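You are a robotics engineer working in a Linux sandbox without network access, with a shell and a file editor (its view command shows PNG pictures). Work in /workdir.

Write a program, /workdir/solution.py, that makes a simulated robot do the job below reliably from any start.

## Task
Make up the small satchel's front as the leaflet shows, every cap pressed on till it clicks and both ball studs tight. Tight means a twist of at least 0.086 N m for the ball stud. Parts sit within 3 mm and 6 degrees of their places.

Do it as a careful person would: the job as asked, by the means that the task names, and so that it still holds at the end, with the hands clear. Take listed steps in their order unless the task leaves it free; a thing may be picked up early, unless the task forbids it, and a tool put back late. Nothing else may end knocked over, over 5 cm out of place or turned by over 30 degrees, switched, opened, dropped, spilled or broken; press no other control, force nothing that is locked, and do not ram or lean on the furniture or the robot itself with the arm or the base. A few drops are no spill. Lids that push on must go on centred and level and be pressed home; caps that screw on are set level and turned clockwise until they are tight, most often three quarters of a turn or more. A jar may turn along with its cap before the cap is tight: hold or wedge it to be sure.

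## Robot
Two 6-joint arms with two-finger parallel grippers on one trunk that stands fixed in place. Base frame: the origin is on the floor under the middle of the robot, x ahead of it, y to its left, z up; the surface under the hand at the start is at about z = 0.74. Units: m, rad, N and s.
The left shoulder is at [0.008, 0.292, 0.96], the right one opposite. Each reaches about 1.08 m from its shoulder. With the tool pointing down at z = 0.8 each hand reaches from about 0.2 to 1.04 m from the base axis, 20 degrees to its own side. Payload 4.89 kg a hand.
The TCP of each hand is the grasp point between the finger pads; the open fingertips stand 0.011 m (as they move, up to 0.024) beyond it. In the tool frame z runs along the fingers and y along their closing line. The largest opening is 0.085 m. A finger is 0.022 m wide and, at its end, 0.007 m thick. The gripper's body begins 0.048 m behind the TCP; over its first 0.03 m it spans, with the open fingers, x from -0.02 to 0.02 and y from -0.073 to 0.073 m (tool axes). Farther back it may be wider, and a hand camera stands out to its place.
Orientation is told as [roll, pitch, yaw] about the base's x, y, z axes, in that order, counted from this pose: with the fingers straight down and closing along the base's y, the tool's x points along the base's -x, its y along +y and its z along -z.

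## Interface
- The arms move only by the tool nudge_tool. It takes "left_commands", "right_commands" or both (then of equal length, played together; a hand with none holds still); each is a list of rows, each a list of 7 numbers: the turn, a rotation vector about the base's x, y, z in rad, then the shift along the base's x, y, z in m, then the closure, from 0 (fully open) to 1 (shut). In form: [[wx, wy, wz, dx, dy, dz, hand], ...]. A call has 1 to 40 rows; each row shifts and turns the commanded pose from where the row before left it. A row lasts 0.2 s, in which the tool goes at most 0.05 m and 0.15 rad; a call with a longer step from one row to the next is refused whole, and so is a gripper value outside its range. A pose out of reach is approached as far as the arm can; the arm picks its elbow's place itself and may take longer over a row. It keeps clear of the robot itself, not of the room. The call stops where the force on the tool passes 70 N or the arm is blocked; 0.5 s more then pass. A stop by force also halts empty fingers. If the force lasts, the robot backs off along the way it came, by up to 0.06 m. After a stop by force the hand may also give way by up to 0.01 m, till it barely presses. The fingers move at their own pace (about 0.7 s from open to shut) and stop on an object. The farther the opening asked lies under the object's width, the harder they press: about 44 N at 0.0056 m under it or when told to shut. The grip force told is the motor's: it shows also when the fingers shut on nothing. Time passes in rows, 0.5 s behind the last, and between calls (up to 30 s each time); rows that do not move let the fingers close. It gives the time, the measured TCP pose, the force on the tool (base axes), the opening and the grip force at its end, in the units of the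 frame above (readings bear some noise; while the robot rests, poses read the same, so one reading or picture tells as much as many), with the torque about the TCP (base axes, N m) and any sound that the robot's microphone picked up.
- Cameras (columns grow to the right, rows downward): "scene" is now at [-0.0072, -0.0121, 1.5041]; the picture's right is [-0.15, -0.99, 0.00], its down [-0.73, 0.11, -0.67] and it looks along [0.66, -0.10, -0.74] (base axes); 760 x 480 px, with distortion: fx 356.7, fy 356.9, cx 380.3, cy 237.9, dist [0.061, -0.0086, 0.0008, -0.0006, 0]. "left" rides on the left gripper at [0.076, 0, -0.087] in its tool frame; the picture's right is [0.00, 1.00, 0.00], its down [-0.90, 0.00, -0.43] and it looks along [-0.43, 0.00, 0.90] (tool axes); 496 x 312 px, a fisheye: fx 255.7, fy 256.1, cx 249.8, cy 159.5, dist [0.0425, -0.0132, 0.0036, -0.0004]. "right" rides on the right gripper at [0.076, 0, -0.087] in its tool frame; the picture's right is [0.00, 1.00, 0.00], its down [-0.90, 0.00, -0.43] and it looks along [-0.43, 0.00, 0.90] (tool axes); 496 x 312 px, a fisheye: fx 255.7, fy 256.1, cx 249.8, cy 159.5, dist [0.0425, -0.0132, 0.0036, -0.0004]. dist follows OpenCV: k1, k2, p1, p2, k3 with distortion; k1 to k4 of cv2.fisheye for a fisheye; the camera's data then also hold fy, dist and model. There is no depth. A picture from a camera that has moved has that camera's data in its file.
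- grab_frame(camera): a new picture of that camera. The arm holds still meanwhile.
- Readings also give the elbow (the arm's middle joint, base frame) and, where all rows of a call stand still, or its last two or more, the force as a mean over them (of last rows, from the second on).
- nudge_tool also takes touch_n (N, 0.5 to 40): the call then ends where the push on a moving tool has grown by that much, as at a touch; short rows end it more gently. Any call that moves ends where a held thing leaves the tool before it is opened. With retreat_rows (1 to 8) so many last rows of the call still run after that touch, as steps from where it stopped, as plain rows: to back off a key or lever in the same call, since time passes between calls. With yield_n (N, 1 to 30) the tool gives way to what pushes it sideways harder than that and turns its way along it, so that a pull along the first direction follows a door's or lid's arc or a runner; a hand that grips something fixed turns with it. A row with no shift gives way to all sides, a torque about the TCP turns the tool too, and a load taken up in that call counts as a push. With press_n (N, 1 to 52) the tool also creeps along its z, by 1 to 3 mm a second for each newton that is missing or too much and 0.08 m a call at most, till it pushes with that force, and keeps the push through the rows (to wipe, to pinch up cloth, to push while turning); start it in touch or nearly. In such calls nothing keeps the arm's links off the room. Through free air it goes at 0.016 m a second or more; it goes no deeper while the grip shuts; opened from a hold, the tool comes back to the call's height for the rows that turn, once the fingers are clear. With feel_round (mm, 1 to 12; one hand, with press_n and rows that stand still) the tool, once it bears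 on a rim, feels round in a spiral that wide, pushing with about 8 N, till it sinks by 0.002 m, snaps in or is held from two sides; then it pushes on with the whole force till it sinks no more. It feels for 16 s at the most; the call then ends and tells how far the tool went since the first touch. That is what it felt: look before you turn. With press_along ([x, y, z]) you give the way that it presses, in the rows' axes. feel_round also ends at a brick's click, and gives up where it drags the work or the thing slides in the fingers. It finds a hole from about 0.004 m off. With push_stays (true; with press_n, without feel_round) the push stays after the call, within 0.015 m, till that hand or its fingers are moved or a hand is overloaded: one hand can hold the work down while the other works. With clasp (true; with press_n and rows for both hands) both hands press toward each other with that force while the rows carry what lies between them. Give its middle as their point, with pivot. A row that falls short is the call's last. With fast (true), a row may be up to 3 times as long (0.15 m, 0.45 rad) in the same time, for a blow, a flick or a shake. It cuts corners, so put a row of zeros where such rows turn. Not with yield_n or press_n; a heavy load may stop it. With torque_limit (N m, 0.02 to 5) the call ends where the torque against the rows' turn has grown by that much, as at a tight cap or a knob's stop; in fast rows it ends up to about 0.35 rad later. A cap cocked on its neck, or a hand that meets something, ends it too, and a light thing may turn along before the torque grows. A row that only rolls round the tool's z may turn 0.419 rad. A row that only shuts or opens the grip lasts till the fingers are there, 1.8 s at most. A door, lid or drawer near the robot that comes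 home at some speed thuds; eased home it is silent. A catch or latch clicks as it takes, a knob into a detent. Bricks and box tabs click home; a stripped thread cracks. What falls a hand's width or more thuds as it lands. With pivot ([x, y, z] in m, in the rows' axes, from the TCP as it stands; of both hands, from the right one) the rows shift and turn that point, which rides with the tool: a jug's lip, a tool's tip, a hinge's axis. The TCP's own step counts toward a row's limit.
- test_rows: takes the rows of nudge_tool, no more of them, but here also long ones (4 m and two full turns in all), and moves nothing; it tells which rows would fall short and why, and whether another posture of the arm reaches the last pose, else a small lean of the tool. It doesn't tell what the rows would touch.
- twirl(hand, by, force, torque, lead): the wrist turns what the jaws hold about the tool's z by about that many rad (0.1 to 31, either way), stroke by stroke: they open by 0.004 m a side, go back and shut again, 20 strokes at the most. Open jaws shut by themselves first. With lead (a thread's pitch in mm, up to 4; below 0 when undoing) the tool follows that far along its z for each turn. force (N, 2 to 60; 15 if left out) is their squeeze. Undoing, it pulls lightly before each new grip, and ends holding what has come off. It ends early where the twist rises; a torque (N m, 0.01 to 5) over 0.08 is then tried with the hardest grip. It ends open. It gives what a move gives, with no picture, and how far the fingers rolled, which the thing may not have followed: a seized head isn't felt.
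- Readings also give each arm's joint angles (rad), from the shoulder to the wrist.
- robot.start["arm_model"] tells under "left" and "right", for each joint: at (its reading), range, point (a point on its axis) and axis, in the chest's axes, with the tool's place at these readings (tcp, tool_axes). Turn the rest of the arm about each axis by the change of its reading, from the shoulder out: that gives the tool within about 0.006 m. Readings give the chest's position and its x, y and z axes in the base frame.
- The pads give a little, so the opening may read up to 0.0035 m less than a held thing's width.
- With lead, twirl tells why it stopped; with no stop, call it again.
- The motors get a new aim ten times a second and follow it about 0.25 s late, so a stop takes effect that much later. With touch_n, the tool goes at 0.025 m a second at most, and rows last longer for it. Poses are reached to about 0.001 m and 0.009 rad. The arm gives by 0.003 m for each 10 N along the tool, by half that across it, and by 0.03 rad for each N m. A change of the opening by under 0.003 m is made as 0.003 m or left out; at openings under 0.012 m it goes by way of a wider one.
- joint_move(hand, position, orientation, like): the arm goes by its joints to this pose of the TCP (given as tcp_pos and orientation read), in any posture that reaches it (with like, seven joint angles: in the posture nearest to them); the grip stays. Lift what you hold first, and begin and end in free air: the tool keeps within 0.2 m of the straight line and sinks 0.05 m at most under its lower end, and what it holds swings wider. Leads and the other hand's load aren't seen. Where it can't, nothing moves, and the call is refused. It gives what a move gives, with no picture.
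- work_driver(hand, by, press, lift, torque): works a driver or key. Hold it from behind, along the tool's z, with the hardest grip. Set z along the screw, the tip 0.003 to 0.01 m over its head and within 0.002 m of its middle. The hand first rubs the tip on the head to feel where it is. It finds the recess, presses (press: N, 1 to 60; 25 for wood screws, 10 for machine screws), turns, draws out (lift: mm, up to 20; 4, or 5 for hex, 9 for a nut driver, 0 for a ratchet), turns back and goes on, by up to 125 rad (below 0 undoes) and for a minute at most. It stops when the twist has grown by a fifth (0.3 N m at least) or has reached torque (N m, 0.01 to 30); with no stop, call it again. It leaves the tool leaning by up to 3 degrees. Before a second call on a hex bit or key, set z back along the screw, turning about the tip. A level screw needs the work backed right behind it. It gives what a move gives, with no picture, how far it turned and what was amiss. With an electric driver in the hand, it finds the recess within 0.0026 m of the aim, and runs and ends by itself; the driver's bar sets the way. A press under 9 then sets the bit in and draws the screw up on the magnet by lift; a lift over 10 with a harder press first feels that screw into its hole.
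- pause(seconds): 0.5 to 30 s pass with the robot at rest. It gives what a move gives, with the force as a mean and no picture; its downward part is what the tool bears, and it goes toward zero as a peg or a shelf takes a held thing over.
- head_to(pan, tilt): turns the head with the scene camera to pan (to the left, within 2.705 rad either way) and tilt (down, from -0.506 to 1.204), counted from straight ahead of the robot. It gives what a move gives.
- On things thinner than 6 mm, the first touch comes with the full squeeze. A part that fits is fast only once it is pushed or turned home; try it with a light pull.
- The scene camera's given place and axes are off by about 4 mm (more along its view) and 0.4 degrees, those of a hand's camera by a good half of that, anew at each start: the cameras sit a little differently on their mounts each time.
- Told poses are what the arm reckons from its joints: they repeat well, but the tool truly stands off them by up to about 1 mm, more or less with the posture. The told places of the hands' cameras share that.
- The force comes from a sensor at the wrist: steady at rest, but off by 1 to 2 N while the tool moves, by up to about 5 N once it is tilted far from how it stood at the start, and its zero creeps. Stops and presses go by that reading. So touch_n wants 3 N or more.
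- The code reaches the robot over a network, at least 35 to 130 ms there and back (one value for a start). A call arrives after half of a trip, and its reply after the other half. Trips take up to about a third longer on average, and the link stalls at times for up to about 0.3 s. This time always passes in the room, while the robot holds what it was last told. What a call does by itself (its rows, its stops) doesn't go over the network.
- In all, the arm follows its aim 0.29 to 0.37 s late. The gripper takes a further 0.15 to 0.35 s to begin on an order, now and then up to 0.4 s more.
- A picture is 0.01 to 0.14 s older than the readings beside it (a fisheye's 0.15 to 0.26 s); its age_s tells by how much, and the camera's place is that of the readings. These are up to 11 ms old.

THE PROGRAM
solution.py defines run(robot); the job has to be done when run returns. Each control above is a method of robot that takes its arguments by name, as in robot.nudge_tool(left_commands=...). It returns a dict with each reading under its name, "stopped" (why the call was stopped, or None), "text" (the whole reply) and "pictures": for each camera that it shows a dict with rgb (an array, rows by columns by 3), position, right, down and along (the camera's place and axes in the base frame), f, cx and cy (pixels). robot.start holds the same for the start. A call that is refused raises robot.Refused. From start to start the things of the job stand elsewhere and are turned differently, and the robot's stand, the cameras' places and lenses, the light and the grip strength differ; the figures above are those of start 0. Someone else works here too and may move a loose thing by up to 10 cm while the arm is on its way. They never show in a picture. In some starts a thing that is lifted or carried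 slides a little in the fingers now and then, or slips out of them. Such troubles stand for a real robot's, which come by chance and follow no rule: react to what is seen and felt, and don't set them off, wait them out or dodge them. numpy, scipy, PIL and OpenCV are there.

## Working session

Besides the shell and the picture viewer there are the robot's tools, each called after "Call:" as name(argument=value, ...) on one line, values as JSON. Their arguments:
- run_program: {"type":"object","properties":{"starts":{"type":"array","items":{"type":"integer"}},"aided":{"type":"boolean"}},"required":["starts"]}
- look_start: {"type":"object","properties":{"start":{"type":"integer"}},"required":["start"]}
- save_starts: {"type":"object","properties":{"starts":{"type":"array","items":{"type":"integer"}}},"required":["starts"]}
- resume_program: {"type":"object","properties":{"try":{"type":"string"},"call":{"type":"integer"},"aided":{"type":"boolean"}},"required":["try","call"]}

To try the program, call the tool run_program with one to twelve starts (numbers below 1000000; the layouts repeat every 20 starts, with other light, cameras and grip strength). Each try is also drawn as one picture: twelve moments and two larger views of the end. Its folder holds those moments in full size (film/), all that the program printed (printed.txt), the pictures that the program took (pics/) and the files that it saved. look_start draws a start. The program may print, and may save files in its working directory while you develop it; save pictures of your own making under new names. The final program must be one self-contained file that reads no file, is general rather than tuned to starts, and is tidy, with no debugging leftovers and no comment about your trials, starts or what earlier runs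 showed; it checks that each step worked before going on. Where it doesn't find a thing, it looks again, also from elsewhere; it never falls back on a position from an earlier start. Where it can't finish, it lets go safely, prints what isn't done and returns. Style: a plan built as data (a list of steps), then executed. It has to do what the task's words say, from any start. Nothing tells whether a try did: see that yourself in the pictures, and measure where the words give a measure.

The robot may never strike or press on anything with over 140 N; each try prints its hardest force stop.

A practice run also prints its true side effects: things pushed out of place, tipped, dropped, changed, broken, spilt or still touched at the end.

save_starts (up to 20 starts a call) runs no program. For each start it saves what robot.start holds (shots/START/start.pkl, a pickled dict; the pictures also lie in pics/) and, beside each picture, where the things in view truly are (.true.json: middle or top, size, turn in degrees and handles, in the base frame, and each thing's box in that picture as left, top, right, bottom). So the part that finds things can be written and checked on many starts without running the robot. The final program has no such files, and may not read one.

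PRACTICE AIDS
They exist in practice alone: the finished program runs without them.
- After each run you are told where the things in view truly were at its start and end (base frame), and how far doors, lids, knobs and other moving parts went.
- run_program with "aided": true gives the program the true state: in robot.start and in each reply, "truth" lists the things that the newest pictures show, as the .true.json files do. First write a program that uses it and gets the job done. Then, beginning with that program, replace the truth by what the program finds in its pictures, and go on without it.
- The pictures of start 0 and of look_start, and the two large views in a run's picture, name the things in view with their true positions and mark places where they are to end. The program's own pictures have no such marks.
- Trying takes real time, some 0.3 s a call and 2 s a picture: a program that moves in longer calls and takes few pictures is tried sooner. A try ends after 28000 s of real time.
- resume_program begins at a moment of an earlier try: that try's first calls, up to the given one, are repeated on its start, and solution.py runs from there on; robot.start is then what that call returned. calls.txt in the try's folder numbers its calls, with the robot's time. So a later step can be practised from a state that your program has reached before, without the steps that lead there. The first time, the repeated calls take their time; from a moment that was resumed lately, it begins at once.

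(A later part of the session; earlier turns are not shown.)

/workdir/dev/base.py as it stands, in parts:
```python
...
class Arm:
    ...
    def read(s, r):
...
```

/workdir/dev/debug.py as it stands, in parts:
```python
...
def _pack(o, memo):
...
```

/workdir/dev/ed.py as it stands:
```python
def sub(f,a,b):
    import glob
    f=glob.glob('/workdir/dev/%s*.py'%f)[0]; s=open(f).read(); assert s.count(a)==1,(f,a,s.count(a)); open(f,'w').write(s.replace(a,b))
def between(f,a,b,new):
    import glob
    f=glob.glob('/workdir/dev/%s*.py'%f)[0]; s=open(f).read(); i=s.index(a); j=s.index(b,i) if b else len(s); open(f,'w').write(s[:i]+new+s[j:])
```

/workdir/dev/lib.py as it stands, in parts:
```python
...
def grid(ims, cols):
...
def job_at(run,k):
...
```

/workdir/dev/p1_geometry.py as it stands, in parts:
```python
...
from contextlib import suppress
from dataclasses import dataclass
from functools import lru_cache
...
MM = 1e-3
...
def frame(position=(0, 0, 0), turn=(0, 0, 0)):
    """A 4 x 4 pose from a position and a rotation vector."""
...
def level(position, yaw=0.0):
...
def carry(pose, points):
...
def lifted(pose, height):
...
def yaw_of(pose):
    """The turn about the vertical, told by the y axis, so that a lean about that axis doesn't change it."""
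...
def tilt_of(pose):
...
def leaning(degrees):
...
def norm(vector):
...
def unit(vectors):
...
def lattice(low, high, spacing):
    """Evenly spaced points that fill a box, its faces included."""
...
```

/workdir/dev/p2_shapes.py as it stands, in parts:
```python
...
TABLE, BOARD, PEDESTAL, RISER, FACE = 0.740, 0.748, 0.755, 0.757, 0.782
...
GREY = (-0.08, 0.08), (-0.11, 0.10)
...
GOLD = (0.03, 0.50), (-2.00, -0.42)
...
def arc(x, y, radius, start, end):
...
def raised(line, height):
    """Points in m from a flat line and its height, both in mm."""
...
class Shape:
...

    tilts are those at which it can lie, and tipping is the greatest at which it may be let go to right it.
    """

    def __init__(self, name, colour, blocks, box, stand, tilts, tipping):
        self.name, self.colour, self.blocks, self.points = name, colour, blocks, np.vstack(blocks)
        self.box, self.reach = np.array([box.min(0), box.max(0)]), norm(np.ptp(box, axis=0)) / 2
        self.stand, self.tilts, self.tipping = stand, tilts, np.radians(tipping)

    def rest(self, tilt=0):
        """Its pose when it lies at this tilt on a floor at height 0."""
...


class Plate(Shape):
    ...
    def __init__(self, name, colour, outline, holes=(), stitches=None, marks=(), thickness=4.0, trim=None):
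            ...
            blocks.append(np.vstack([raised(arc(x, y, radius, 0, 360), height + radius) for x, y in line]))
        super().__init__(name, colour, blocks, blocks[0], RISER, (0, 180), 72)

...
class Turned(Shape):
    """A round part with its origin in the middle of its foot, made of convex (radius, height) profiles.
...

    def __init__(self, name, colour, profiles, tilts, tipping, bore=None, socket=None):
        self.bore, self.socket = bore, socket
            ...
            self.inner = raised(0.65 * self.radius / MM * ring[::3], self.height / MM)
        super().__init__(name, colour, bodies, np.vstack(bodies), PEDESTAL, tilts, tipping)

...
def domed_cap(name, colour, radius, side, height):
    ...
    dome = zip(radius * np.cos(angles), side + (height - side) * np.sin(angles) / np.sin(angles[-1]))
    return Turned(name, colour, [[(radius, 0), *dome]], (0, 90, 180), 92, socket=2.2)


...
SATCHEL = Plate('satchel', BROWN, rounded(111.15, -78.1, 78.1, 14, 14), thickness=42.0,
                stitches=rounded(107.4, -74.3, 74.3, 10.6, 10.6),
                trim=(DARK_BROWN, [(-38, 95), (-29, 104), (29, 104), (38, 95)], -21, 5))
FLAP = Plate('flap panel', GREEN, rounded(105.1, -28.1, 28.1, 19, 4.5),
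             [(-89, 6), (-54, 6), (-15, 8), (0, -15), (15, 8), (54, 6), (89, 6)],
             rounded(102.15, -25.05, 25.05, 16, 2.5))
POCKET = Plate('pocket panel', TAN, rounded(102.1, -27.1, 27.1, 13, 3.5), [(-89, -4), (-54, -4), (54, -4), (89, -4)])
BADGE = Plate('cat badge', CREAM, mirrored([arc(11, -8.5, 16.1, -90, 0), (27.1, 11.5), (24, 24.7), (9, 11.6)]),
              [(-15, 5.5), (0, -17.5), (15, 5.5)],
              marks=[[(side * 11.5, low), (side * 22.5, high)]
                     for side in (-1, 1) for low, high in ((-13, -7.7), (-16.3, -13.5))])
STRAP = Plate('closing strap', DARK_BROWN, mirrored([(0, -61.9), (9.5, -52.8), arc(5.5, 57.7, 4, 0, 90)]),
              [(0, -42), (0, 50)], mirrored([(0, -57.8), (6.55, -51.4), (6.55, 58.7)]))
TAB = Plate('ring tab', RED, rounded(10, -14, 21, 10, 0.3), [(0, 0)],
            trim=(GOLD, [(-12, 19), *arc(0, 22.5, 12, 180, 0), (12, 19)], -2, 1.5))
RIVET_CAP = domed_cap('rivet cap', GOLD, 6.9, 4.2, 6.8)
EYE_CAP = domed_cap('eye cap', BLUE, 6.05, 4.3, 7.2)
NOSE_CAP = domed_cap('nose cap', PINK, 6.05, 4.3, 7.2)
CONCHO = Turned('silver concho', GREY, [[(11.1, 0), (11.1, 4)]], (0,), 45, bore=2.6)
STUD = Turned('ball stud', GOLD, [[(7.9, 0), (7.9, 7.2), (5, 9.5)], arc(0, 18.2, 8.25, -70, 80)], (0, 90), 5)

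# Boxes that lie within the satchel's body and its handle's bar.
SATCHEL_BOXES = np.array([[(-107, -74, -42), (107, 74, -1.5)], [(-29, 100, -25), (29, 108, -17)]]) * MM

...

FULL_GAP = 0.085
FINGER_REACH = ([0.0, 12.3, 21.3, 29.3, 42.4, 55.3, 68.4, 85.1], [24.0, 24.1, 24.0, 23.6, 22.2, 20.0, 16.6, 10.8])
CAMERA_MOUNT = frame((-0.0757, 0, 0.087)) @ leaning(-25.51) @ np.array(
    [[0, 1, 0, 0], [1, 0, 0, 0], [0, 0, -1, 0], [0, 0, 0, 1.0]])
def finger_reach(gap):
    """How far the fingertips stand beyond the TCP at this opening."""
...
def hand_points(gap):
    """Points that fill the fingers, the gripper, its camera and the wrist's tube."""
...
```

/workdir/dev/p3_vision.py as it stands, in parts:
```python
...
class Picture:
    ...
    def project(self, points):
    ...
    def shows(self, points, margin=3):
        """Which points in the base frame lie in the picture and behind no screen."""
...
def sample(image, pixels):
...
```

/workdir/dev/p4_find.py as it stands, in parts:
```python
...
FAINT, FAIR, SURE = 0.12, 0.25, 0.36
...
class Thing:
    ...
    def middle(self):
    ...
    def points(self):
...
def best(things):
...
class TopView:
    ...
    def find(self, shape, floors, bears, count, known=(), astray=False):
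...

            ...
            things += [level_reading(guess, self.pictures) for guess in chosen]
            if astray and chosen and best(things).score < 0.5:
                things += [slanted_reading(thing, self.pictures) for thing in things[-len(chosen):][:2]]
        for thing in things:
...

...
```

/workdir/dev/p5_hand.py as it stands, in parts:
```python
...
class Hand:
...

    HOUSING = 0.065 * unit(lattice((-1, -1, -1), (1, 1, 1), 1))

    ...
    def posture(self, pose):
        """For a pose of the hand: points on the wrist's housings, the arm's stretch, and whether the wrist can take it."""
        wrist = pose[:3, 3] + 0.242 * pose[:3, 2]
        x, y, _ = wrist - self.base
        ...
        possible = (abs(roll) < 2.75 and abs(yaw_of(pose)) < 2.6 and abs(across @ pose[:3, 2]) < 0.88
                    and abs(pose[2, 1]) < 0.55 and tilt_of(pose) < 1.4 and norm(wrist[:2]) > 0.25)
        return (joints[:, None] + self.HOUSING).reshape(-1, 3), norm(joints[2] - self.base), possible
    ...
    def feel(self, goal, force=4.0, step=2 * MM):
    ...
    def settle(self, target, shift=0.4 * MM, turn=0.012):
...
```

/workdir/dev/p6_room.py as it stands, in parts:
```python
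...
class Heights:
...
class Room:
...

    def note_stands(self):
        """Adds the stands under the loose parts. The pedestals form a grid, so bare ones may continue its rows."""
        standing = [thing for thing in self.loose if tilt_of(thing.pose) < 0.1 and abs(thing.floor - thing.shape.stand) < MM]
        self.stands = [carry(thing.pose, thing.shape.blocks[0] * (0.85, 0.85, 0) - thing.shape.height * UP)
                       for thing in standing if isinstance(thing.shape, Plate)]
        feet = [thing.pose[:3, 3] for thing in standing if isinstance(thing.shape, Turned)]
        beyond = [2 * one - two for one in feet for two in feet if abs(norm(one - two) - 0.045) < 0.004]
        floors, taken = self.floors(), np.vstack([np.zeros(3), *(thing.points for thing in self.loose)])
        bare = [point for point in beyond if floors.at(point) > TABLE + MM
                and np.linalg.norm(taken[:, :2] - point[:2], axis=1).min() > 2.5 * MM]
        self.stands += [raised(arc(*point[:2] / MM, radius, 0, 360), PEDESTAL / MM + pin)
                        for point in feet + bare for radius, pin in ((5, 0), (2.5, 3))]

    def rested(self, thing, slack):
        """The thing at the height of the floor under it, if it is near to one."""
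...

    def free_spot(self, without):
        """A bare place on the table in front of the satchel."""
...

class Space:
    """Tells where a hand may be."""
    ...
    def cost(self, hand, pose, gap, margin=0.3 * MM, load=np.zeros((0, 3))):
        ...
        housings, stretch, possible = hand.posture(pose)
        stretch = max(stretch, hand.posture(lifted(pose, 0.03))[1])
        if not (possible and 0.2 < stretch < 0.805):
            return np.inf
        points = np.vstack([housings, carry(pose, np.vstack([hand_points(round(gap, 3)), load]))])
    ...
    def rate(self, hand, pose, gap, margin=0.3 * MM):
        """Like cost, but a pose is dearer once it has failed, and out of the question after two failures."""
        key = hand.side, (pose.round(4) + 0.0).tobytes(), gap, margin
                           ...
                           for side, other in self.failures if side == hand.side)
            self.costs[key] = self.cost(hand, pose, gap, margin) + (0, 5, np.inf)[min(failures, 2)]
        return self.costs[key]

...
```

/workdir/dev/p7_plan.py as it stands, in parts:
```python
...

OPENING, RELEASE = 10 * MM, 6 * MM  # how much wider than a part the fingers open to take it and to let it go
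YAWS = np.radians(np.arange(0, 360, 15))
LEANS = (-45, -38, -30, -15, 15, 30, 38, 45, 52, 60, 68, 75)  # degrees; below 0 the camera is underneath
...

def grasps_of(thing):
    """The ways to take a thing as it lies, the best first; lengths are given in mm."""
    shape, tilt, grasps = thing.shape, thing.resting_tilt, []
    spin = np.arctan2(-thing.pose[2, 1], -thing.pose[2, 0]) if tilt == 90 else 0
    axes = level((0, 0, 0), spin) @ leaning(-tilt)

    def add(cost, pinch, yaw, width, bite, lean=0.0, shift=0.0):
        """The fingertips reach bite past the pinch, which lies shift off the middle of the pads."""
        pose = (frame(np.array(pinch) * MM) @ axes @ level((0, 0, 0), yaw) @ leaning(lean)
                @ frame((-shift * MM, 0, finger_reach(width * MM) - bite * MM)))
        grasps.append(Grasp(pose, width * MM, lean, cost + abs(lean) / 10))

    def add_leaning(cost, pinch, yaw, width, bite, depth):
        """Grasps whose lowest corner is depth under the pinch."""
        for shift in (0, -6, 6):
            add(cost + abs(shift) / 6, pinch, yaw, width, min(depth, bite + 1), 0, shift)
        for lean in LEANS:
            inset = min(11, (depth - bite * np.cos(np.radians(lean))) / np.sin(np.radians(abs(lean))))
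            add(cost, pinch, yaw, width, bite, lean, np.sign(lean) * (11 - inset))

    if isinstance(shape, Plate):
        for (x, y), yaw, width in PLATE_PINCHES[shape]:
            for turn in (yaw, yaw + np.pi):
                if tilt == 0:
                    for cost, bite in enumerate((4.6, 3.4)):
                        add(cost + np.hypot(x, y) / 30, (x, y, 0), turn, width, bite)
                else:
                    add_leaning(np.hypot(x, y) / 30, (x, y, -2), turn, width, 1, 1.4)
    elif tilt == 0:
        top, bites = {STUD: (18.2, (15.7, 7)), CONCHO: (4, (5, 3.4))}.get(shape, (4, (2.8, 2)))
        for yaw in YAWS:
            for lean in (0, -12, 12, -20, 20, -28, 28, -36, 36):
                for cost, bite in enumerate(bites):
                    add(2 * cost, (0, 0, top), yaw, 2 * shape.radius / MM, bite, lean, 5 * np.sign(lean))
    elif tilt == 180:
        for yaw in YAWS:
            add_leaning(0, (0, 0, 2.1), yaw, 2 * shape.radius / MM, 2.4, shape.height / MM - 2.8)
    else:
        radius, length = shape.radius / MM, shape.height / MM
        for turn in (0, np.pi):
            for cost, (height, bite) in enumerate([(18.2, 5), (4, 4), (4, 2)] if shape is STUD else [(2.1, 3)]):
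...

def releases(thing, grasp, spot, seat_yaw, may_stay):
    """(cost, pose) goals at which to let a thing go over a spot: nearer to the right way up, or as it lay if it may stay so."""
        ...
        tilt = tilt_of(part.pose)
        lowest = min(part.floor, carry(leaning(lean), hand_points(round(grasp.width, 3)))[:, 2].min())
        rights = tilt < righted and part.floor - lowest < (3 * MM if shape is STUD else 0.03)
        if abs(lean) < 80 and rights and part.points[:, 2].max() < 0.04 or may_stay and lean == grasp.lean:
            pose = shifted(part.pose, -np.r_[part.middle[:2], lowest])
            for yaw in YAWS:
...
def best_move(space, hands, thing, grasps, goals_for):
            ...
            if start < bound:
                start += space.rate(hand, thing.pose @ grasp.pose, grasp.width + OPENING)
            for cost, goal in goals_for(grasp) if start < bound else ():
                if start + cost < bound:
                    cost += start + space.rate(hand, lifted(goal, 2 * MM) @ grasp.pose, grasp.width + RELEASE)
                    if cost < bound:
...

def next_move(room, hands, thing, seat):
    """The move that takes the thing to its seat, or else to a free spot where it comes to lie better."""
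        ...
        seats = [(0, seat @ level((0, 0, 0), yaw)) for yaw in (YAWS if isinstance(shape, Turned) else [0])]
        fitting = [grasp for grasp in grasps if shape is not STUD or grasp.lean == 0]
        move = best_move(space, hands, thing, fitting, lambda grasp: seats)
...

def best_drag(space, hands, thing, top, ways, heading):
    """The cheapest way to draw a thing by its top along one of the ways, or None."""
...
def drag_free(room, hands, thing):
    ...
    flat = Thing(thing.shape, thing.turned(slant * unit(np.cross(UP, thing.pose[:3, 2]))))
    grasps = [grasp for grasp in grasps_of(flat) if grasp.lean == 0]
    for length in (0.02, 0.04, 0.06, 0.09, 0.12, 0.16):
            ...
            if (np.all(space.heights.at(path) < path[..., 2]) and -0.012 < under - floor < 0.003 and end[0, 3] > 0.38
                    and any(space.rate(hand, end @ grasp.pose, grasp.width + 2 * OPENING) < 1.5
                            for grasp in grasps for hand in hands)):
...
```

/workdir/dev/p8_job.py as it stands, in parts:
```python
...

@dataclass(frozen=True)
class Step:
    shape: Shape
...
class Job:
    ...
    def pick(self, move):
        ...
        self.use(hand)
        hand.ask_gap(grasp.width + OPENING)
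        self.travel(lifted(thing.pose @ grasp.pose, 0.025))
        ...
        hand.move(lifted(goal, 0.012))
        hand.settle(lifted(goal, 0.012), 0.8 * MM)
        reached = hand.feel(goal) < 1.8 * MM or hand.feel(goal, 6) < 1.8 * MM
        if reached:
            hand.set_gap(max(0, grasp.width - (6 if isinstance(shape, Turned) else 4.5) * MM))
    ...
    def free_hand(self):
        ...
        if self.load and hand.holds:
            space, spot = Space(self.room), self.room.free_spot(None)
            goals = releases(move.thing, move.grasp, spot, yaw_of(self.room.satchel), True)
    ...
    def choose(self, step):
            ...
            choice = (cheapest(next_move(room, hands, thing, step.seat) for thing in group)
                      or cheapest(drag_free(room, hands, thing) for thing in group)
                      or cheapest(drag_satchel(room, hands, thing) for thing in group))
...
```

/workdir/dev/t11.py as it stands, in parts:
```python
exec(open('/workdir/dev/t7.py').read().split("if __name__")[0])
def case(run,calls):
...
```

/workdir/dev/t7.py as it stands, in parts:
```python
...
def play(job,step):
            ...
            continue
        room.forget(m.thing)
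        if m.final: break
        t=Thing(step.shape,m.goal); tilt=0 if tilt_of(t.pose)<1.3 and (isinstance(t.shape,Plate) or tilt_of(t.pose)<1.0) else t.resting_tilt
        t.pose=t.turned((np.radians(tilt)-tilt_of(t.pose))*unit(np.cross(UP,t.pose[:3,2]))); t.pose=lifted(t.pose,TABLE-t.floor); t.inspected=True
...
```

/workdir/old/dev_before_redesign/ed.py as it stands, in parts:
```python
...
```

```bash
cd /workdir; export OMP_NUM_THREADS=1 OPENBLAS_NUM_THREADS=1; mkdir -p old/dev_021; cp dev/p*.py old/dev_021/; cat > /tmp/e.py <<'E'
exec(open('/workdir/dev/ed.py').read())
# ---- shapes
sub('p2',"return Turned(name, colour, [[(radius, 0), *dome]], (0, 90, 180), 92, socket=2.2)","return Turned(name, colour, [[(radius, 0), *dome]], (0, 90, 180), 49, socket=2.2)")
sub('p2',"# Boxes that lie within","""SATCHEL.inner = SATCHEL.inner[abs(SATCHEL.inner[:, 1]) < 10 * MM]  # the band that the panels leave bare

# The bars that the flat parts are laid out on: opposite corners in the part's frame.
RISERS = {
    FLAP: [((x - 5, -18), (x + 5, 18)) for x in (-30, 30)],
    POCKET: [((x - 5, -18), (x + 5, 18)) for x in (-30, 30)],
    BADGE: [((x - 3, -21), (x + 3, 1)) for x in (-11, 11)],
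    STRAP: [((-5, y - 6), (5, y + 6)) for y in (-26, 33)],
    TAB: [((-5, -8.5), (5, 21.5))],
}

# Boxes that lie within""")
sub('p2',"""
STUD = Turned('ball stud', GOLD, [[(7.9, 0), (7.9, 7.2), (5, 9.5)], arc(0, 18.2, 8.25, -70, 80)], (0, 90), 5)

""","""
STUD = Turned('ball stud', GOLD, [[(7.9, 0), (7.9, 7.2), (5, 9.5)], arc(0, 18.2, 8.25, -70, 80)], (0, 90), 5)
""")
# ---- finding
sub('p4',"""            if astray and chosen and best(things).score < 0.5:
""","""            if astray and chosen and best(things).score < (SURE if isinstance(shape, Turned) and shape.socket else 0.5):
""")
# ---- hand
sub('p5',"tilt_of(pose) < 1.4 and","tilt_of(pose) < 1.6 and")
# ---- room
between('p6',"    def note_stands(self):","    def rested(",'''    def note_stands(self):
        """Adds the stands under the loose parts, and the studs' pedestals, which stand in line with a cap and a concho."""
        standing = [thing for thing in self.loose if tilt_of(thing.pose) < 0.1 and abs(thing.floor - thing.shape.stand) < MM]
        self.stands = [carry(thing.pose, raised(lattice(low, high, 100), -thing.shape.height / MM))
                       for thing in standing for low, high in RISERS.get(thing.shape, ())]
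        feet = [thing.pose[:3, 3] for thing in standing if isinstance(thing.shape, Turned)]
        conchos = [thing.pose[:3, 3] for thing in standing if thing.shape is CONCHO]
        caps = [thing.pose[:3, 3] for thing in standing if thing.shape in (EYE_CAP, NOSE_CAP, RIVET_CAP)]
        feet += [2 * concho - cap for concho in conchos for cap in caps if abs(norm(concho - cap) - 0.045) < 0.004]
        self.stands += [raised(arc(*foot[:2] / MM, radius, 0, 360), PEDESTAL / MM + pin)
                        for foot in feet for radius, pin in ((5, 0), (2.5, 3))]

''')
sub('p6',"""        stretch = max(stretch, hand.posture(lifted(pose, 0.03))[1])
        if not (possible and 0.2 < stretch < 0.805):
""","""        if not (possible and 0.2 < stretch < 0.81):
""")
sub('p6','''"""Like cost, but a pose is dearer once it has failed, and out of the question after two failures."""''',
 '''"""Like cost, for a pose to be come at from above; it is dearer once it has failed, and out after two failures."""''')
sub('p6',"""            self.costs[key] = self.cost(hand, pose, gap, margin) + (0, 5, np.inf)[min(failures, 2)]
""","""            possible = failures < 2 and hand.posture(lifted(pose, 0.03))[1] < 0.805
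            self.costs[key] = self.cost(hand, pose, gap, margin) + 5 * failures if possible else np.inf
""")
# ---- plan
between('p7',"OPENING, RELEASE","@dataclass\nclass Move",'''OPENINGS = (10 * MM, 4 * MM)  # how much wider than a part the fingers open to take it, at ease and if need be
RELEASE = 6 * MM  # the same to let it go
YAWS = np.radians(np.arange(0, 360, 15))
LEANS = (-48, -45, -38, -30, -15, 15, 30, 38, 45, 52, 60, 68, 75, 80, 84, 88)  # degrees; below 0 the camera is underneath

# Where plates are pinched, the best first: the point on the face, the axis that the fingers close along, and the width.
PLATE_PINCHES = {
    FLAP: [((x, 0), 'y', 56.2) for x in (0, -35, 35, -70, 70)],
    POCKET: [((x, 0), 'y', 54.2) for x in (0, -35, 35, -70, 70)],
    BADGE: [((0, 1), 'x', 54.2), ((0, -8), 'x', 54.2), ((0, 10), 'x', 54.2), ((0, -5.7), 'y', 37.5),
            ((0, -15), 'x', 54.2), ((0, 18), 'x', 54.2)],
    STRAP: [((0, y), 'x', 19.0) for y in (2, -11, 15, -24, 28, -40, 48)],
    TAB: [((0, 5.5), 'x', 20.0), ((0, -3), 'x', 20.0), ((0, -11), 'x', 20.0), ((0, 27), 'x', 27.0), ((0, 11), 'y', 50.0)],
}


@dataclass
class Grasp:
    pose: np.ndarray  # of the hand, in the part's frame
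    width: float
    opening: float
    spare: float  # how much deeper the fingers are to go if nothing stops them
    lean: float
    cost: float


''')
between('p7',"def grasps_of(thing):","def releases(",'''def grasps_of(thing):
    """The ways to take a thing as it lies, the best first; lengths are given in mm."""
    shape, tilt, grasps = thing.shape, thing.resting_tilt, []
    spin = np.arctan2(-thing.pose[2, 1], -thing.pose[2, 0]) if tilt == 90 else 0
    axes = level((0, 0, 0), spin) @ leaning(-tilt)
    slant = np.cross(axes[:3, 2], thing.pose[2, :3])
    bases = [(0, axes)] + [(ROUGH, frame(turn=slant) @ axes)] * (norm(slant) > 0.06)

    def add(cost, pinch, yaw, width, bite, lean=0.0, shift=0.0, spare=0.0):
        """The fingertips reach bite past the pinch, which lies shift off the middle of the pads."""
        for rough, base in bases:
            pose = (frame(np.array(pinch) * MM) @ base @ level((0, 0, 0), yaw) @ leaning(lean)
                    @ frame((-shift * MM, 0, finger_reach(width * MM) - bite * MM)))
            sag = width / 2 * abs(axes[:3, 2] @ pose[:3, 1])
            grasps.extend(Grasp(pose, width * MM, opening, (spare + sag) * MM, lean,
                                cost + rough + abs(lean) / 10 + 2.5 * narrow) for narrow, opening in enumerate(OPENINGS))

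    def add_leaning(cost, pinch, yaw, width, bite, depth, shifts=(0, -4, 4, -8, 8)):
        """Grasps whose lowest corner is depth under the pinch."""
        for shift in shifts:
            add(cost + abs(shift) / 5, pinch, yaw, width, min(depth, bite + 1), 0, shift)
        for lean in LEANS:
            inset = min(11, (depth - bite * np.cos(np.radians(lean))) / np.sin(np.radians(abs(lean))))
            add(cost, pinch, yaw, width, bite, lean, np.sign(lean) * (11 - inset), 0.5)

    if isinstance(shape, Plate):
        for rank, ((x, y), axis, width) in enumerate(PLATE_PINCHES[shape]):
            for yaw in np.array([0, np.pi]) + (axis == 'x') * np.pi / 2:
                for cost, bite in enumerate((2.6, 1.4, 0.4)):
                    add(0.7 * rank + cost ** 2, (x, y, -2), yaw, width, bite, spare=2.6 - bite)
                add_leaning(0.7 * rank + 2, (x, y, -2), yaw, width, 1, 1.4, ())
    elif tilt == 0:
        pinches = {STUD: [(6, 3.5, 0), (18.2, 7, 0)], CONCHO: [(4, 5, 0), (4, 3.4, 1.6), (4, 2.4, 2.6)]}
        for cost, (height, bite, spare) in enumerate(pinches.get(shape, [(4, 2.8, 0.3), (4, 2, 1.1)])):
            for yaw in YAWS:
                for lean, shift in ((0, 0), (0, 4), (0, 8), (6, -6), (12, 6), (20, 6), (28, 7), (36, 7)):
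                    for sign in (1, -1)[:1 + (shift != 0)]:
                        add(2 * cost + abs(shift) / 5, (0, 0, height), yaw, 2 * shape.radius / MM, bite,
                            sign * lean, sign * shift, spare)
    elif tilt == 180:
        for yaw in YAWS:
            add_leaning(0, (0, 0, 2.1), yaw, 2 * shape.radius / MM, 2.4, shape.height / MM - 2.8)
    else:
        radius, length = shape.radius / MM, shape.height / MM
        for turn in (0, np.pi):
            for cost, (height, bite) in enumerate([(18.2, 5), (4, 4), (4, 2)] if shape is STUD else [(2.1, 3)]):
                add_leaning(2 * cost, (0, 0, height), turn, 2 * radius, bite, radius - 1.1)
            add_leaning(1, (0, 0, length / 2), turn + np.pi / 2, length, 3.5, radius - 1.1)
    return sorted(grasps, key=lambda grasp: grasp.cost)


''')
sub('p7',"YAWS = np.radians(","ROUGH = 7  # the cost from which a grasp will do only for setting a part down elsewhere\nYAWS = np.radians(")
sub('p7',"""        lowest = min(part.floor, carry(leaning(lean), hand_points(round(grasp.width, 3)))[:, 2].min())
        rights = tilt < righted and part.floor - lowest < (3 * MM if shape is STUD else 0.03)
        if abs(lean) < 80 and rights and part.points[:, 2].max() < 0.04 or may_stay and lean == grasp.lean:
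""","""        lowest = min(part.floor, carry(leaning(lean), hand_points(round(grasp.width, 3)))[:, 2].min(),
                     WRIST * np.cos(np.radians(lean)) - WRIST_RADIUS - 6 * MM)
        rights = tilt < righted and part.floor - lowest < shape.fall
        if abs(lean) < 90 and rights and part.points[:, 2].max() < 0.04 or may_stay and lean == grasp.lean:
""")
sub('p7',"thing.pose @ grasp.pose, grasp.width + OPENING)","thing.pose @ grasp.pose, grasp.width + grasp.opening)")
sub('p7',"space.rate(hand, lifted(goal, 2 * MM) @ grasp.pose, grasp.width + RELEASE)","space.rate(hand, lifted(goal, 2 * MM) @ grasp.pose, grasp.width + RELEASE)")
sub('p7',"if shape is not STUD or grasp.lean == 0]","if grasp.cost < ROUGH and (shape is not STUD or grasp.lean == 0)]")
sub('p7',"grasp.width + 2 * OPENING)","grasp.width + 2 * grasp.opening)")
sub('p7',"grasps = [grasp for grasp in grasps_of(flat) if grasp.lean == 0]","grasps = [grasp for grasp in grasps_of(flat) if grasp.lean == 0 and grasp.cost < 2.5]")
sub('p2',"FULL_GAP = 0.085\n","FULL_GAP = 0.085\nWRIST, WRIST_RADIUS = 0.242, 0.065  # how far behind the TCP the wrist's joints meet, and their size\n")
sub('p5',"HOUSING = 0.065 * unit","HOUSING = WRIST_RADIUS * unit")
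sub('p5',"pose[:3, 3] + 0.242 * pose[:3, 2]","pose[:3, 3] + WRIST * pose[:3, 2]")
sub('p2',"""    tilts are those at which it can lie, and tipping is the greatest at which it may be let go to right it.
""","""    tilts are those at which it can lie. To right it, it may be let go at a tilt up to tipping, from as high as fall.
""")
sub('p2',"box, stand, tilts, tipping):","box, stand, tilts, tipping, fall):")
sub('p2',"self.stand, self.tilts, self.tipping = stand, tilts, np.radians(tipping)","self.stand, self.tilts, self.tipping, self.fall = stand, tilts, np.radians(tipping), fall * MM")
sub('p2',"RISER, (0, 180), 72)","RISER, (0, 180), 72, 30)")
sub('p2',"profiles, tilts, tipping, bore=None","profiles, tilts, tipping, fall, bore=None")
sub('p2',"PEDESTAL, tilts, tipping)","PEDESTAL, tilts, tipping, fall)")
sub('p2',"(0, 90, 180), 49, socket","(0, 90, 180), 49, 60, socket")
sub('p2',"(0,), 45, bore","(0,), 45, 30, bore")
sub('p2',"(0, 90), 5)","(0, 90), 5, 3)")
sub('p8',"hand.ask_gap(grasp.width + OPENING)","hand.ask_gap(grasp.width + grasp.opening)")
sub('p8',"""        hand.settle(lifted(goal, 0.012), 0.8 * MM)
        reached = hand.feel(goal) < 1.8 * MM or hand.feel(goal, 6) < 1.8 * MM
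""","""        hand.settle(lifted(goal, 0.012), min(0.8 * MM, grasp.opening / 8))
        reached = any(hand.feel(lifted(goal, -grasp.spare), force) < grasp.spare + 1.5 * MM for force in (4, 6))
""")
E
python3 /tmp/e.py; cat > dev/t14.py <<'E'
exec(open('/workdir/dev/t11.py').read().split("if __name__=='__main__':\n    ims")[0])
def restand(j,run):
    j0=job_at(run,[int(f[-6:-4]) for f in sorted(glob.glob('runs/%s/job*.pkl'%run))][0]); j0.room.note_stands(); j.room.stands=j0.room.stands
if __name__=='__main__':
  for run,calls,k in CASES:
    j=case(run,calls); restand(j,run); t0=time.time()
    j.room.loose=[t for t in j.room.loose if t.inspected or t.shape is not PLAN[k].shape]
    print(run[-3:],calls,' | '.join(play(j,PLAN[k])),'%.0fs'%(time.time()-t0))
  j=make(20); j.room.note_stands(); sp=j.room.free_spot(None)
  for shape,k in ((RIVET_CAP,2),(EYE_CAP,6),(STRAP,8),(TAB,10),(BADGE,4)):
    for tilt in shape.tilts[1:]:
        j=make(20); j.room.note_stands(); j.room.loose=[t for t in j.room.loose if t.shape is not shape]+[Thing(shape,level(sp,1.0)@shape.rest(tilt),1,True)]; t0=time.time()
        print(shape.name,tilt,' | '.join(play(j,PLAN[k])),'%.0fs'%(time.time()-t0))
E
python3 dev/t14.py
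```

```text
101 65 cat l c2.5 l0 y94>-12 0s
101 134 nose r c3.4 l0 y75>3 1s
102 119 silv r c2.2 l0 y-60>-0 1s
103 69 ringD l c33.9 l-45 y-133>-90 STAGE(t68 part 67 drop 8) | ring l c2.1 l0 y-0>2 2s
105 150 DRAG eye cap r way [60. -3.] | eyeS r c17.5 l-15 y101>75 STAGE(t75 part 0 drop 15) | eye r c0.0 l0 y6>-3 4s
107 68 ring r c2.1 l0 y-2>-0 0s
108 150 rive r c24.2 l0 y-90>0 STAGE(t0 part 27 drop 0) | rive r c0.0 l0 y-0>0 9s
109 68 cat l c5.2 l0 y85>87 0s
109 85 cat l c0.8 l0 y-21>-3 0s
rivet cap 90 riveS l c15.4 l-15 y-123>-105 STAGE(t75 part 0 drop 12) | rive l c0.0 l0 y-0>3 2s
rivet cap 180 riveD r c35.2 l-48 y-3>90 STAGE(t84 part 48 drop 45) | rive r c0.0 l0 y-0>3 7s
eye cap 90 eyeS l c15.9 l0 y-123>-105 STAGE(t75 part 15 drop 3) | eye l c0.0 l0 y-0>3 2s
eye cap 180 eyeD r c35.2 l-48 y-3>90 STAGE(t84 part 48 drop 45) | eye r c0.0 l0 y-0>3 7s
closing strap 180 closD l c29.4 l-45 y-33>30 STAGE(t84 part 51 drop 0) | clos l c1.1 l0 y30>3 4s
ring tab 180 ringD l c30.7 l-48 y-33>60 STAGE(t68 part 64 drop 1) | ring l c2.3 l0 y60>3 3s
cat badge 180 catD l c30.1 l-48 y57>-105 STAGE(t75 part 57 drop 0) | cat l c0.8 l0 y-15>3 5s
```

```bash
cd /workdir; export OMP_NUM_THREADS=1 OPENBLAS_NUM_THREADS=1; cat > /tmp/e.py <<'E'
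exec(open('/workdir/dev/ed.py').read())
between('p7',"def next_move(","def best_drag(",'''def next_move(room, hands, thing, seat=None):
    """The move that takes the thing to its seat, or else to a free spot where it comes to lie better."""
    space, shape, grasps = Space(room, thing), thing.shape, grasps_of(thing)
    if seat is not None and thing.resting_tilt == 0:
        seats = [(0, room.satchel @ seat @ level((0, 0, 0), yaw)) for yaw in (YAWS if isinstance(shape, Turned) else [0])]
        fitting = [grasp for grasp in grasps if grasp.cost < ROUGH and (shape is not STUD or grasp.lean == 0)]
        move = best_move(space, hands, thing, fitting, lambda grasp: seats)
        if move:
            move.final = True
            return move
    spot = room.free_spot(thing)
    elsewhere = norm(thing.middle - spot) > 0.06
    return best_move(space, hands, thing, grasps,
                     lambda grasp: releases(thing, grasp, spot, yaw_of(room.satchel), elsewhere))


def clear_neighbour(room, hands, thing):
    """The move that sets aside another loose part, if that frees this one, or None."""
    for other in room.loose:
        gap = np.linalg.norm(other.points[:, :2] - thing.middle[:2], axis=1).min()
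        if other is not thing and min(gap, norm(other.middle - thing.middle) - other.shape.reach) < thing.shape.reach + 0.02:
            without = copy(room)
            without.forget(other)
            move = next_move(without, hands, thing) and next_move(room, hands, other)
            if move:
                return move
    return None


''')
sub('p7',"""        gap = np.linalg.norm(other.points[:, :2] - thing.middle[:2], axis=1).min()
        if other is not thing and min(gap, norm(other.middle - thing.middle) - other.shape.reach) < thing.shape.reach + 0.02:
""","""        if other is not thing and norm(other.middle - thing.middle) < other.shape.reach + thing.shape.reach + 0.02:
""")
sub('p1',"from dataclasses import","from copy import copy\nfrom dataclasses import")
sub('p8',"""                      or cheapest(drag_free(""","""                      or cheapest(clear_neighbour(room, hands, thing) for thing in group)
                      or cheapest(drag_free(""")
E
python3 /tmp/e.py; cat > dev/t15.py <<'E'
# Monte Carlo of flat-lying drops
exec(open('/workdir/dev/t14.py').read().split("if __name__=='__main__':\n  for")[0])
def solid(room,without):
    r=copy(room); r.loose=[t for t in room.loose if t is not without]; H=r.heights()
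    r2=copy(r); r2.loose=[t for t in r.loose if not (isinstance(t.shape,Plate) and abs(t.floor-RISER)<MM)]
    return H,r2.heights()
def trial(n,k,rng):
    j=make(n); room=j.room; room.note_stands()
    for step in PLAN[:k]:
        t=min(room.loose_of(step.shape),key=lambda t:norm(t.middle-room.satchel[:3,3])); room.forget(t); room.fitted.append((step.shape,step.seat))
    step=PLAN[k]; shape=step.shape; t=min(room.loose_of(shape),key=lambda t:norm(t.middle-room.satchel[:3,3])); room.forget(t)
    H,low=solid(room,None); F=room.floors(); seat=(room.satchel@step.seat)[:3,3]
    for _ in range(300):
        tilt=rng.choice(shape.tilts) if shape not in (FLAP,POCKET) else 0
        p=t.middle+(seat-t.middle)*rng.uniform(0,1)+rng.normal(0,0.015,3); yaw=rng.uniform(-3,3) if shape not in(FLAP,POCKET,STRAP) else yaw_of(t.pose)+rng.normal(0,0.3)
        def place(p):
            z=float(F.at(p)); T=level((p[0],p[1],z),yaw)@shape.rest(tilt); th=Thing(shape,T,0.7,True)
            pts=np.vstack([th.points,carry(T,shape.inner)]); top=pts[:,2].max()
            ok=np.all((low if top<RISER else H).at(pts)<=np.maximum(pts[:,2],z)+1e-4) and np.mean(F.at(pts)>z-1e-4)>0.7
            return th if ok else None
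        th=place(p)
        if th is None: continue
        if rng.uniform()<0.6:
            d=unit(rng.normal(0,1,3)*(1,1,0))*MM
            for i in range(30):
                p=p+d; t2=place(p)
                if t2 is None: break
                th=t2
        break
    if th is None: return None
    room.loose.append(th); j.hands=j.hands if t.middle[1]>room.satchel[1,3] else j.hands[::-1]
    keep=_pack(j,{}) if 0 else None
    im=draw(j,th,label='%d/%d %s t%d'%(n,k,shape.name,tilt),half=60,k=2)
    room.loose=[x for x in room.loose if x.inspected or x.shape is not shape]
    t0=time.time(); out=play(j,step)
    return out,im,time.time()-t0
if __name__=='__main__':
    seed=int(sys.argv[1]); rng=np.random.default_rng(seed); res=[]
    for i in range(int(sys.argv[2])):
        n=int(rng.choice([20,21,22,23,24,25,26,27,28,29,31,33,36,37,39])); k=int(rng.integers(2,20)); r=trial(n,k,rng)
        if r: res.append((n,k,*r))
    pickle.dump(res,open('/tmp/mc%d.pkl'%seed,'wb'))
E
sed -i 's/        room.forget(m.thing)$/        room.forget(m.thing); shape=m.thing.shape/; s/t=Thing(step.shape,m.goal); tilt/t=Thing(shape,m.goal); tilt/' dev/t7.py
nproc; cat > dev/mc.sh <<'E'
cd /workdir; export OMP_NUM_THREADS=1 OPENBLAS_NUM_THREADS=1
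for s in 1 2 3 4; do python3 dev/t15.py $s ${1:-30} & done; wait
python3 - <<'P'
exec(open('/workdir/dev/lib.py').read())
R=sum((pickle.load(open('/tmp/mc%d.pkl'%s,'rb')) for s in (1,2,3,4)),[]); ims=[]
print(len(R),'max time',max(r[4] for r in R),'mean',np.mean([r[4] for r in R]))
for n,k,out,im,t in R:
    if any('DRAG' in o or 'FAIL' in o for o in out) or len(out)>3: print(n,k,' | '.join(o[:34] for o in out),'%.0fs'%t); ims.append(im)
cv2.imwrite('pics/cases.png',grid(ims[:20],5))
P
E
time bash dev/mc.sh 30
```

```text
1
120 max time 60.88381862640381 mean 8.418812515338262
39 6 clos r c10.4 l0 y4>-0 STAGE(t0 par | eyeS r c30.0 l0 y-56>-0 STAGE(t0 p | eyeS r c15.6 l0 y-90>-45 STAGE(t75 | eye r c0.8 l0 y-0>-7 18s
37 5 silv r c10.5 l0 y-60>-0 STAGE(t0 p | noseS r c30.4 l30 y68>-0 STAGE(t30 | noseS r c15.2 l0 y-0>-30 STAGE(t75 | nose r c0.0 l0 y-0>2 30s
20 13 DRAG rivet cap r way [  2. -40.] | riveS r c27.0 l0 y-71>-0 STAGE(t0  | riveS r c15.2 l-15 y-90>75 STAGE(t | rive r c0.0 l0 y0>3 10s
29 14 DRAG rivet cap r way [ 18. -36.] | riveS r c17.1 l0 y-47>75 STAGE(t75 | rive r c0.0 l0 y0>-3 6s
20 9 DRAG closing strap r way [-40.  -2 | clos r c4.6 l0 y8>3 5s
29 14 DRAG rivet cap r way [ 27. -30.] | riveS r c17.1 l-38 y40>0 STAGE(t52 | rive r c0.0 l0 y-0>-3 11s
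36 14 DRAG rivet cap r way [-26.  30.] | riveS r c15.1 l-15 y64>75 STAGE(t7 | rive r c0.0 l0 y0>-4 6s
36 3 DRAG rivet cap r way [ -1. -20.] | rive r c0.2 l0 y68>-4 11s
28 16 DRAG silver concho r way [ 58. -15 | silv r c2.3 l0 y-84>0 38s
31 8 DRAG closing strap r way [-59.  -9 | closD r c30.1 l-48 y5>105 STAGE(t8 | clos r c1.3 l0 y-75>-6 13s
21 5 clos r c10.7 l0 y20>-105 STAGE(t0  | noseD r c43.0 l0 y33>0 STAGE(t0 pa | DRAG nose cap r way [-20.   4.] | DRAG nose cap r way [-20.   4.] | DRAG nose cap r way [-20.   4.] | noseD r c41.4 l0 y0>0 STAGE(t0 par 61s
33 3 DRAG rivet cap r way [40.  1.] | rive r c1.0 l0 y-66>2 22s
23 15 DRAG rivet cap r way [  2. -40.] | riveS r c17.5 l0 y-119>75 STAGE(t7 | rive r c0.0 l0 y0>2 7s
real	5m47.129s
user	9m35.927s
sys	0m10.079s
```

View /workdir/pics/cases.png

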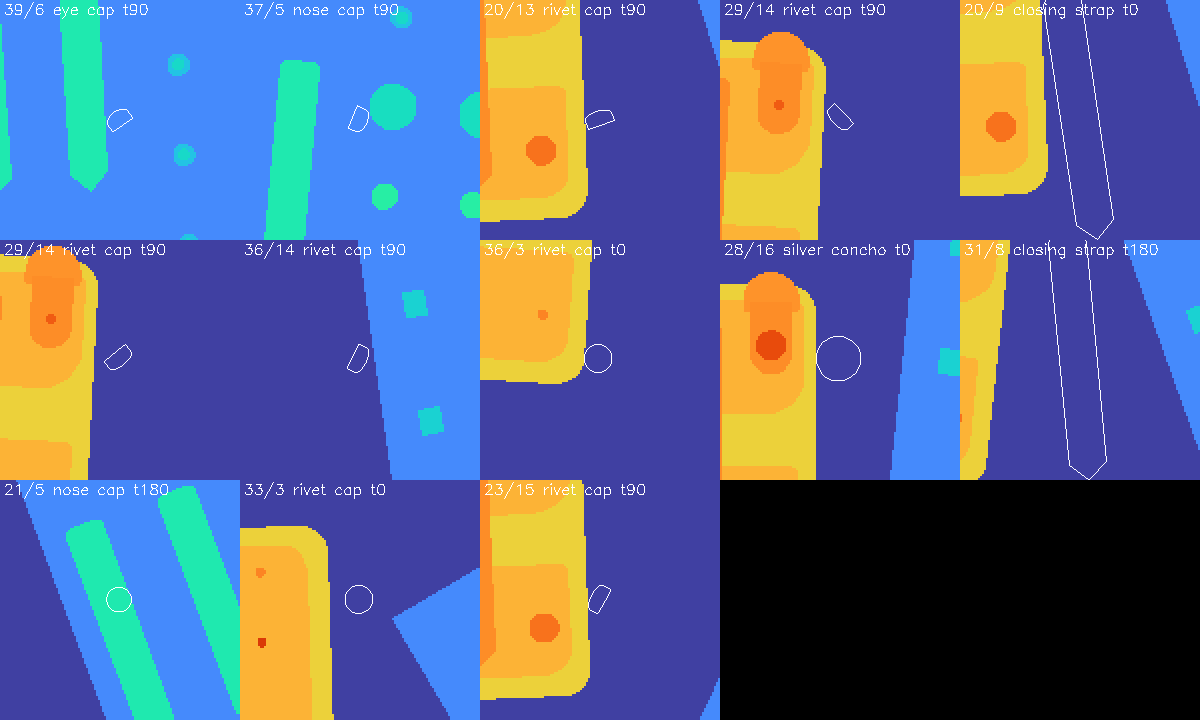

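```bash
cd /workdir; export OMP_NUM_THREADS=1 OPENBLAS_NUM_THREADS=1; cat > /tmp/e.py <<'E'
exec(open('/workdir/dev/ed.py').read())
between('p6',"    def free_spot(self, without):","class Space",'''    def free_spots(self, without):
        """Two bare places on the table in front of the satchel: one to turn parts over at, one to keep a part at."""
        view, spots = self.overview, []
        places = view.places(np.moveaxis(np.indices(view.counts), 0, -1))
        bare = (view.coloured(GREY, TABLE) > 0.5) & (self.heights(without).at(places) < TABLE + MM)
        room = cv2.distanceTransform(bare.astype(np.uint8), cv2.DIST_L2, 3) * view.cell
        away = np.linalg.norm((places - (self.satchel[0, 3] - 0.2, -0.05)) * (1.5, 1), axis=-1)
        cost = away + 5 * np.maximum(0.10 - room, 0)
        for _ in range(2):
            spots.append(np.r_[places[np.unravel_index(np.argmin(cost), cost.shape)], TABLE])
            cost[np.linalg.norm(places - spots[0][:2], axis=-1) < 0.16] = np.inf
        return spots


''')
between('p7',"def next_move(","def best_drag(",'''def move_to_spot(room, hands, thing, which):
    """The move that takes the thing to one of the free spots, where it comes to lie better, or None."""
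    spot = room.free_spots(thing)[which]
    elsewhere = norm(thing.middle - spot) > 0.06
    return best_move(Space(room, thing), hands, thing, grasps_of(thing),
                     lambda grasp: releases(thing, grasp, spot, yaw_of(room.satchel), elsewhere))


def next_move(room, hands, thing, seat):
    """The move that takes the thing to its seat, or else to a free spot, or None."""
    shape = thing.shape
    if thing.resting_tilt == 0:
        seats = [(0, room.satchel @ seat @ level((0, 0, 0), yaw)) for yaw in (YAWS if isinstance(shape, Turned) else [0])]
        grasps = [grasp for grasp in grasps_of(thing) if grasp.cost < ROUGH and (shape is not STUD or grasp.lean == 0)]
        move = best_move(Space(room, thing), hands, thing, grasps, lambda grasp: seats)
        if move:
            move.final = True
            return move
    return move_to_spot(room, hands, thing, 0)


def clear_neighbour(room, hands, thing):
    """The move that sets aside another loose part, if that frees this one, or None."""
    for other in room.loose:
        if other is not thing and norm(other.middle - thing.middle) < other.shape.reach + thing.shape.reach + 0.02:
            without = copy(room)
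            without.forget(other)
            move = move_to_spot(without, hands, thing, 0) and move_to_spot(room, hands, other, 1)
            if move:
                return move
    return None


''')
sub('p8',"self.room.free_spot(None)","self.room.free_spots(None)[0]")
E
python3 /tmp/e.py; sed -i 's/sp=j.room.free_spot(None)/sp=j.room.free_spots(None)[0]/' dev/t14.py; cat > dev/t16.py <<'E'
exec(open('/workdir/dev/t7.py').read().split("if __name__")[0])
ims=[]
for n in (20,21,22,23,24,25,26,27,28,29,31,33,36,37,39):
    j=make(n); room=j.room; room.note_stands(); v=room.overview; p=v.pictures[0]; sp=room.free_spots(None)
    g=np.stack(np.meshgrid(0.8-0.004*np.arange(160),0.55-0.004*np.arange(290),TABLE,indexing='ij'),-1)[:,:,0]
    im=(np.clip(sample(p.rgb,p.project(g)),0,1)[:,:,::-1]*255).astype(np.uint8).copy(); im[~p.shows(g)]=0
    for s,c in zip(sp,((0,0,255),(255,0,0))): cv2.circle(im,(int((0.55-s[1])/0.004),int((0.8-s[0])/0.004)),int(0.06/0.004),c,1)
    cv2.putText(im,str(n),(3,14),0,0.5,(0,255,0),1); ims.append(im)
    room.loose=[t for t in room.loose if t.shape is not RIVET_CAP]+[Thing(RIVET_CAP,level(sp[0],1.0)@RIVET_CAP.rest(180),1,True)]
    print(n,np.round(sp[0][:2]*1e3),np.round(sp[1][:2]*1e3),' | '.join(play(j,PLAN[2]))[:70],flush=True)
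cv2.imwrite('pics/cases.png',grid(ims,4))
E
python3 dev/t16.py
```

```text
20 [500. -49.] [ 482. -209.] riveD r c35.2 l-48 y-3>90 STAGE(t84 part 48 drop 45) | rive r c0.0 l0 
21 [444. -37.] [ 480. -194.] riveD l c34.7 l-48 y-3>-105 STAGE(t84 part 48 drop 45) | rive l c0.0 l
22 [446. -52.] [444. 110.] riveD l c34.7 l-48 y-3>-105 STAGE(t84 part 48 drop 45) | rive l c0.0 l
23 [464. -49.] [ 398. -196.] riveD l c34.8 l-48 y-3>-120 STAGE(t84 part 48 drop 45) | rive l c0.0 l
24 [416. -49.] [ 398. -209.] riveD l c34.8 l-48 y27>-105 STAGE(t84 part 48 drop 45) | rive l c0.0 l
25 [422. -49.] [ 404. -209.] riveD l c34.7 l-48 y12>-105 STAGE(t84 part 48 drop 45) | rive l c0.0 l
26 [420. -49.] [ 401. -209.] riveD l c34.8 l-48 y27>-105 STAGE(t84 part 48 drop 45) | rive l c0.0 l
27 [503. -49.] [ 486. -209.] riveD r c35.2 l-48 y-3>105 STAGE(t84 part 48 drop 45) | rive r c0.0 l0
28 [377. -49.] [ 395. -209.] riveD l c34.9 l-48 y42>-105 STAGE(t84 part 48 drop 45) | rive l c0.0 l
29 [458. -49.] [ 440. -209.] riveD l c34.7 l-48 y-3>-105 STAGE(t84 part 48 drop 45) | rive l c0.0 l
31 [528. -49.] [ 509. -209.] riveD r c35.2 l-48 y-3>90 STAGE(t84 part 48 drop 45) | rive r c0.0 l0 
33 [546. -49.] [581. 107.] riveD r c35.2 l-48 y-3>105 STAGE(t84 part 48 drop 45) | rive r c0.0 l0
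36 [522. -49.] [ 503. -209.] riveD r c35.2 l-48 y-3>90 STAGE(t84 part 48 drop 45) | rive r c0.0 l0 
37 [590. -49.] [552. 107.] riveD r c35.2 l-48 y-3>105 STAGE(t84 part 48 drop 45) | rive r c0.0 l0
39 [540. -49.] [ 558. -209.] riveD r c35.2 l-48 y-3>90 STAGE(t84 part 48 drop 45) | rive r c0.0 l0 
```

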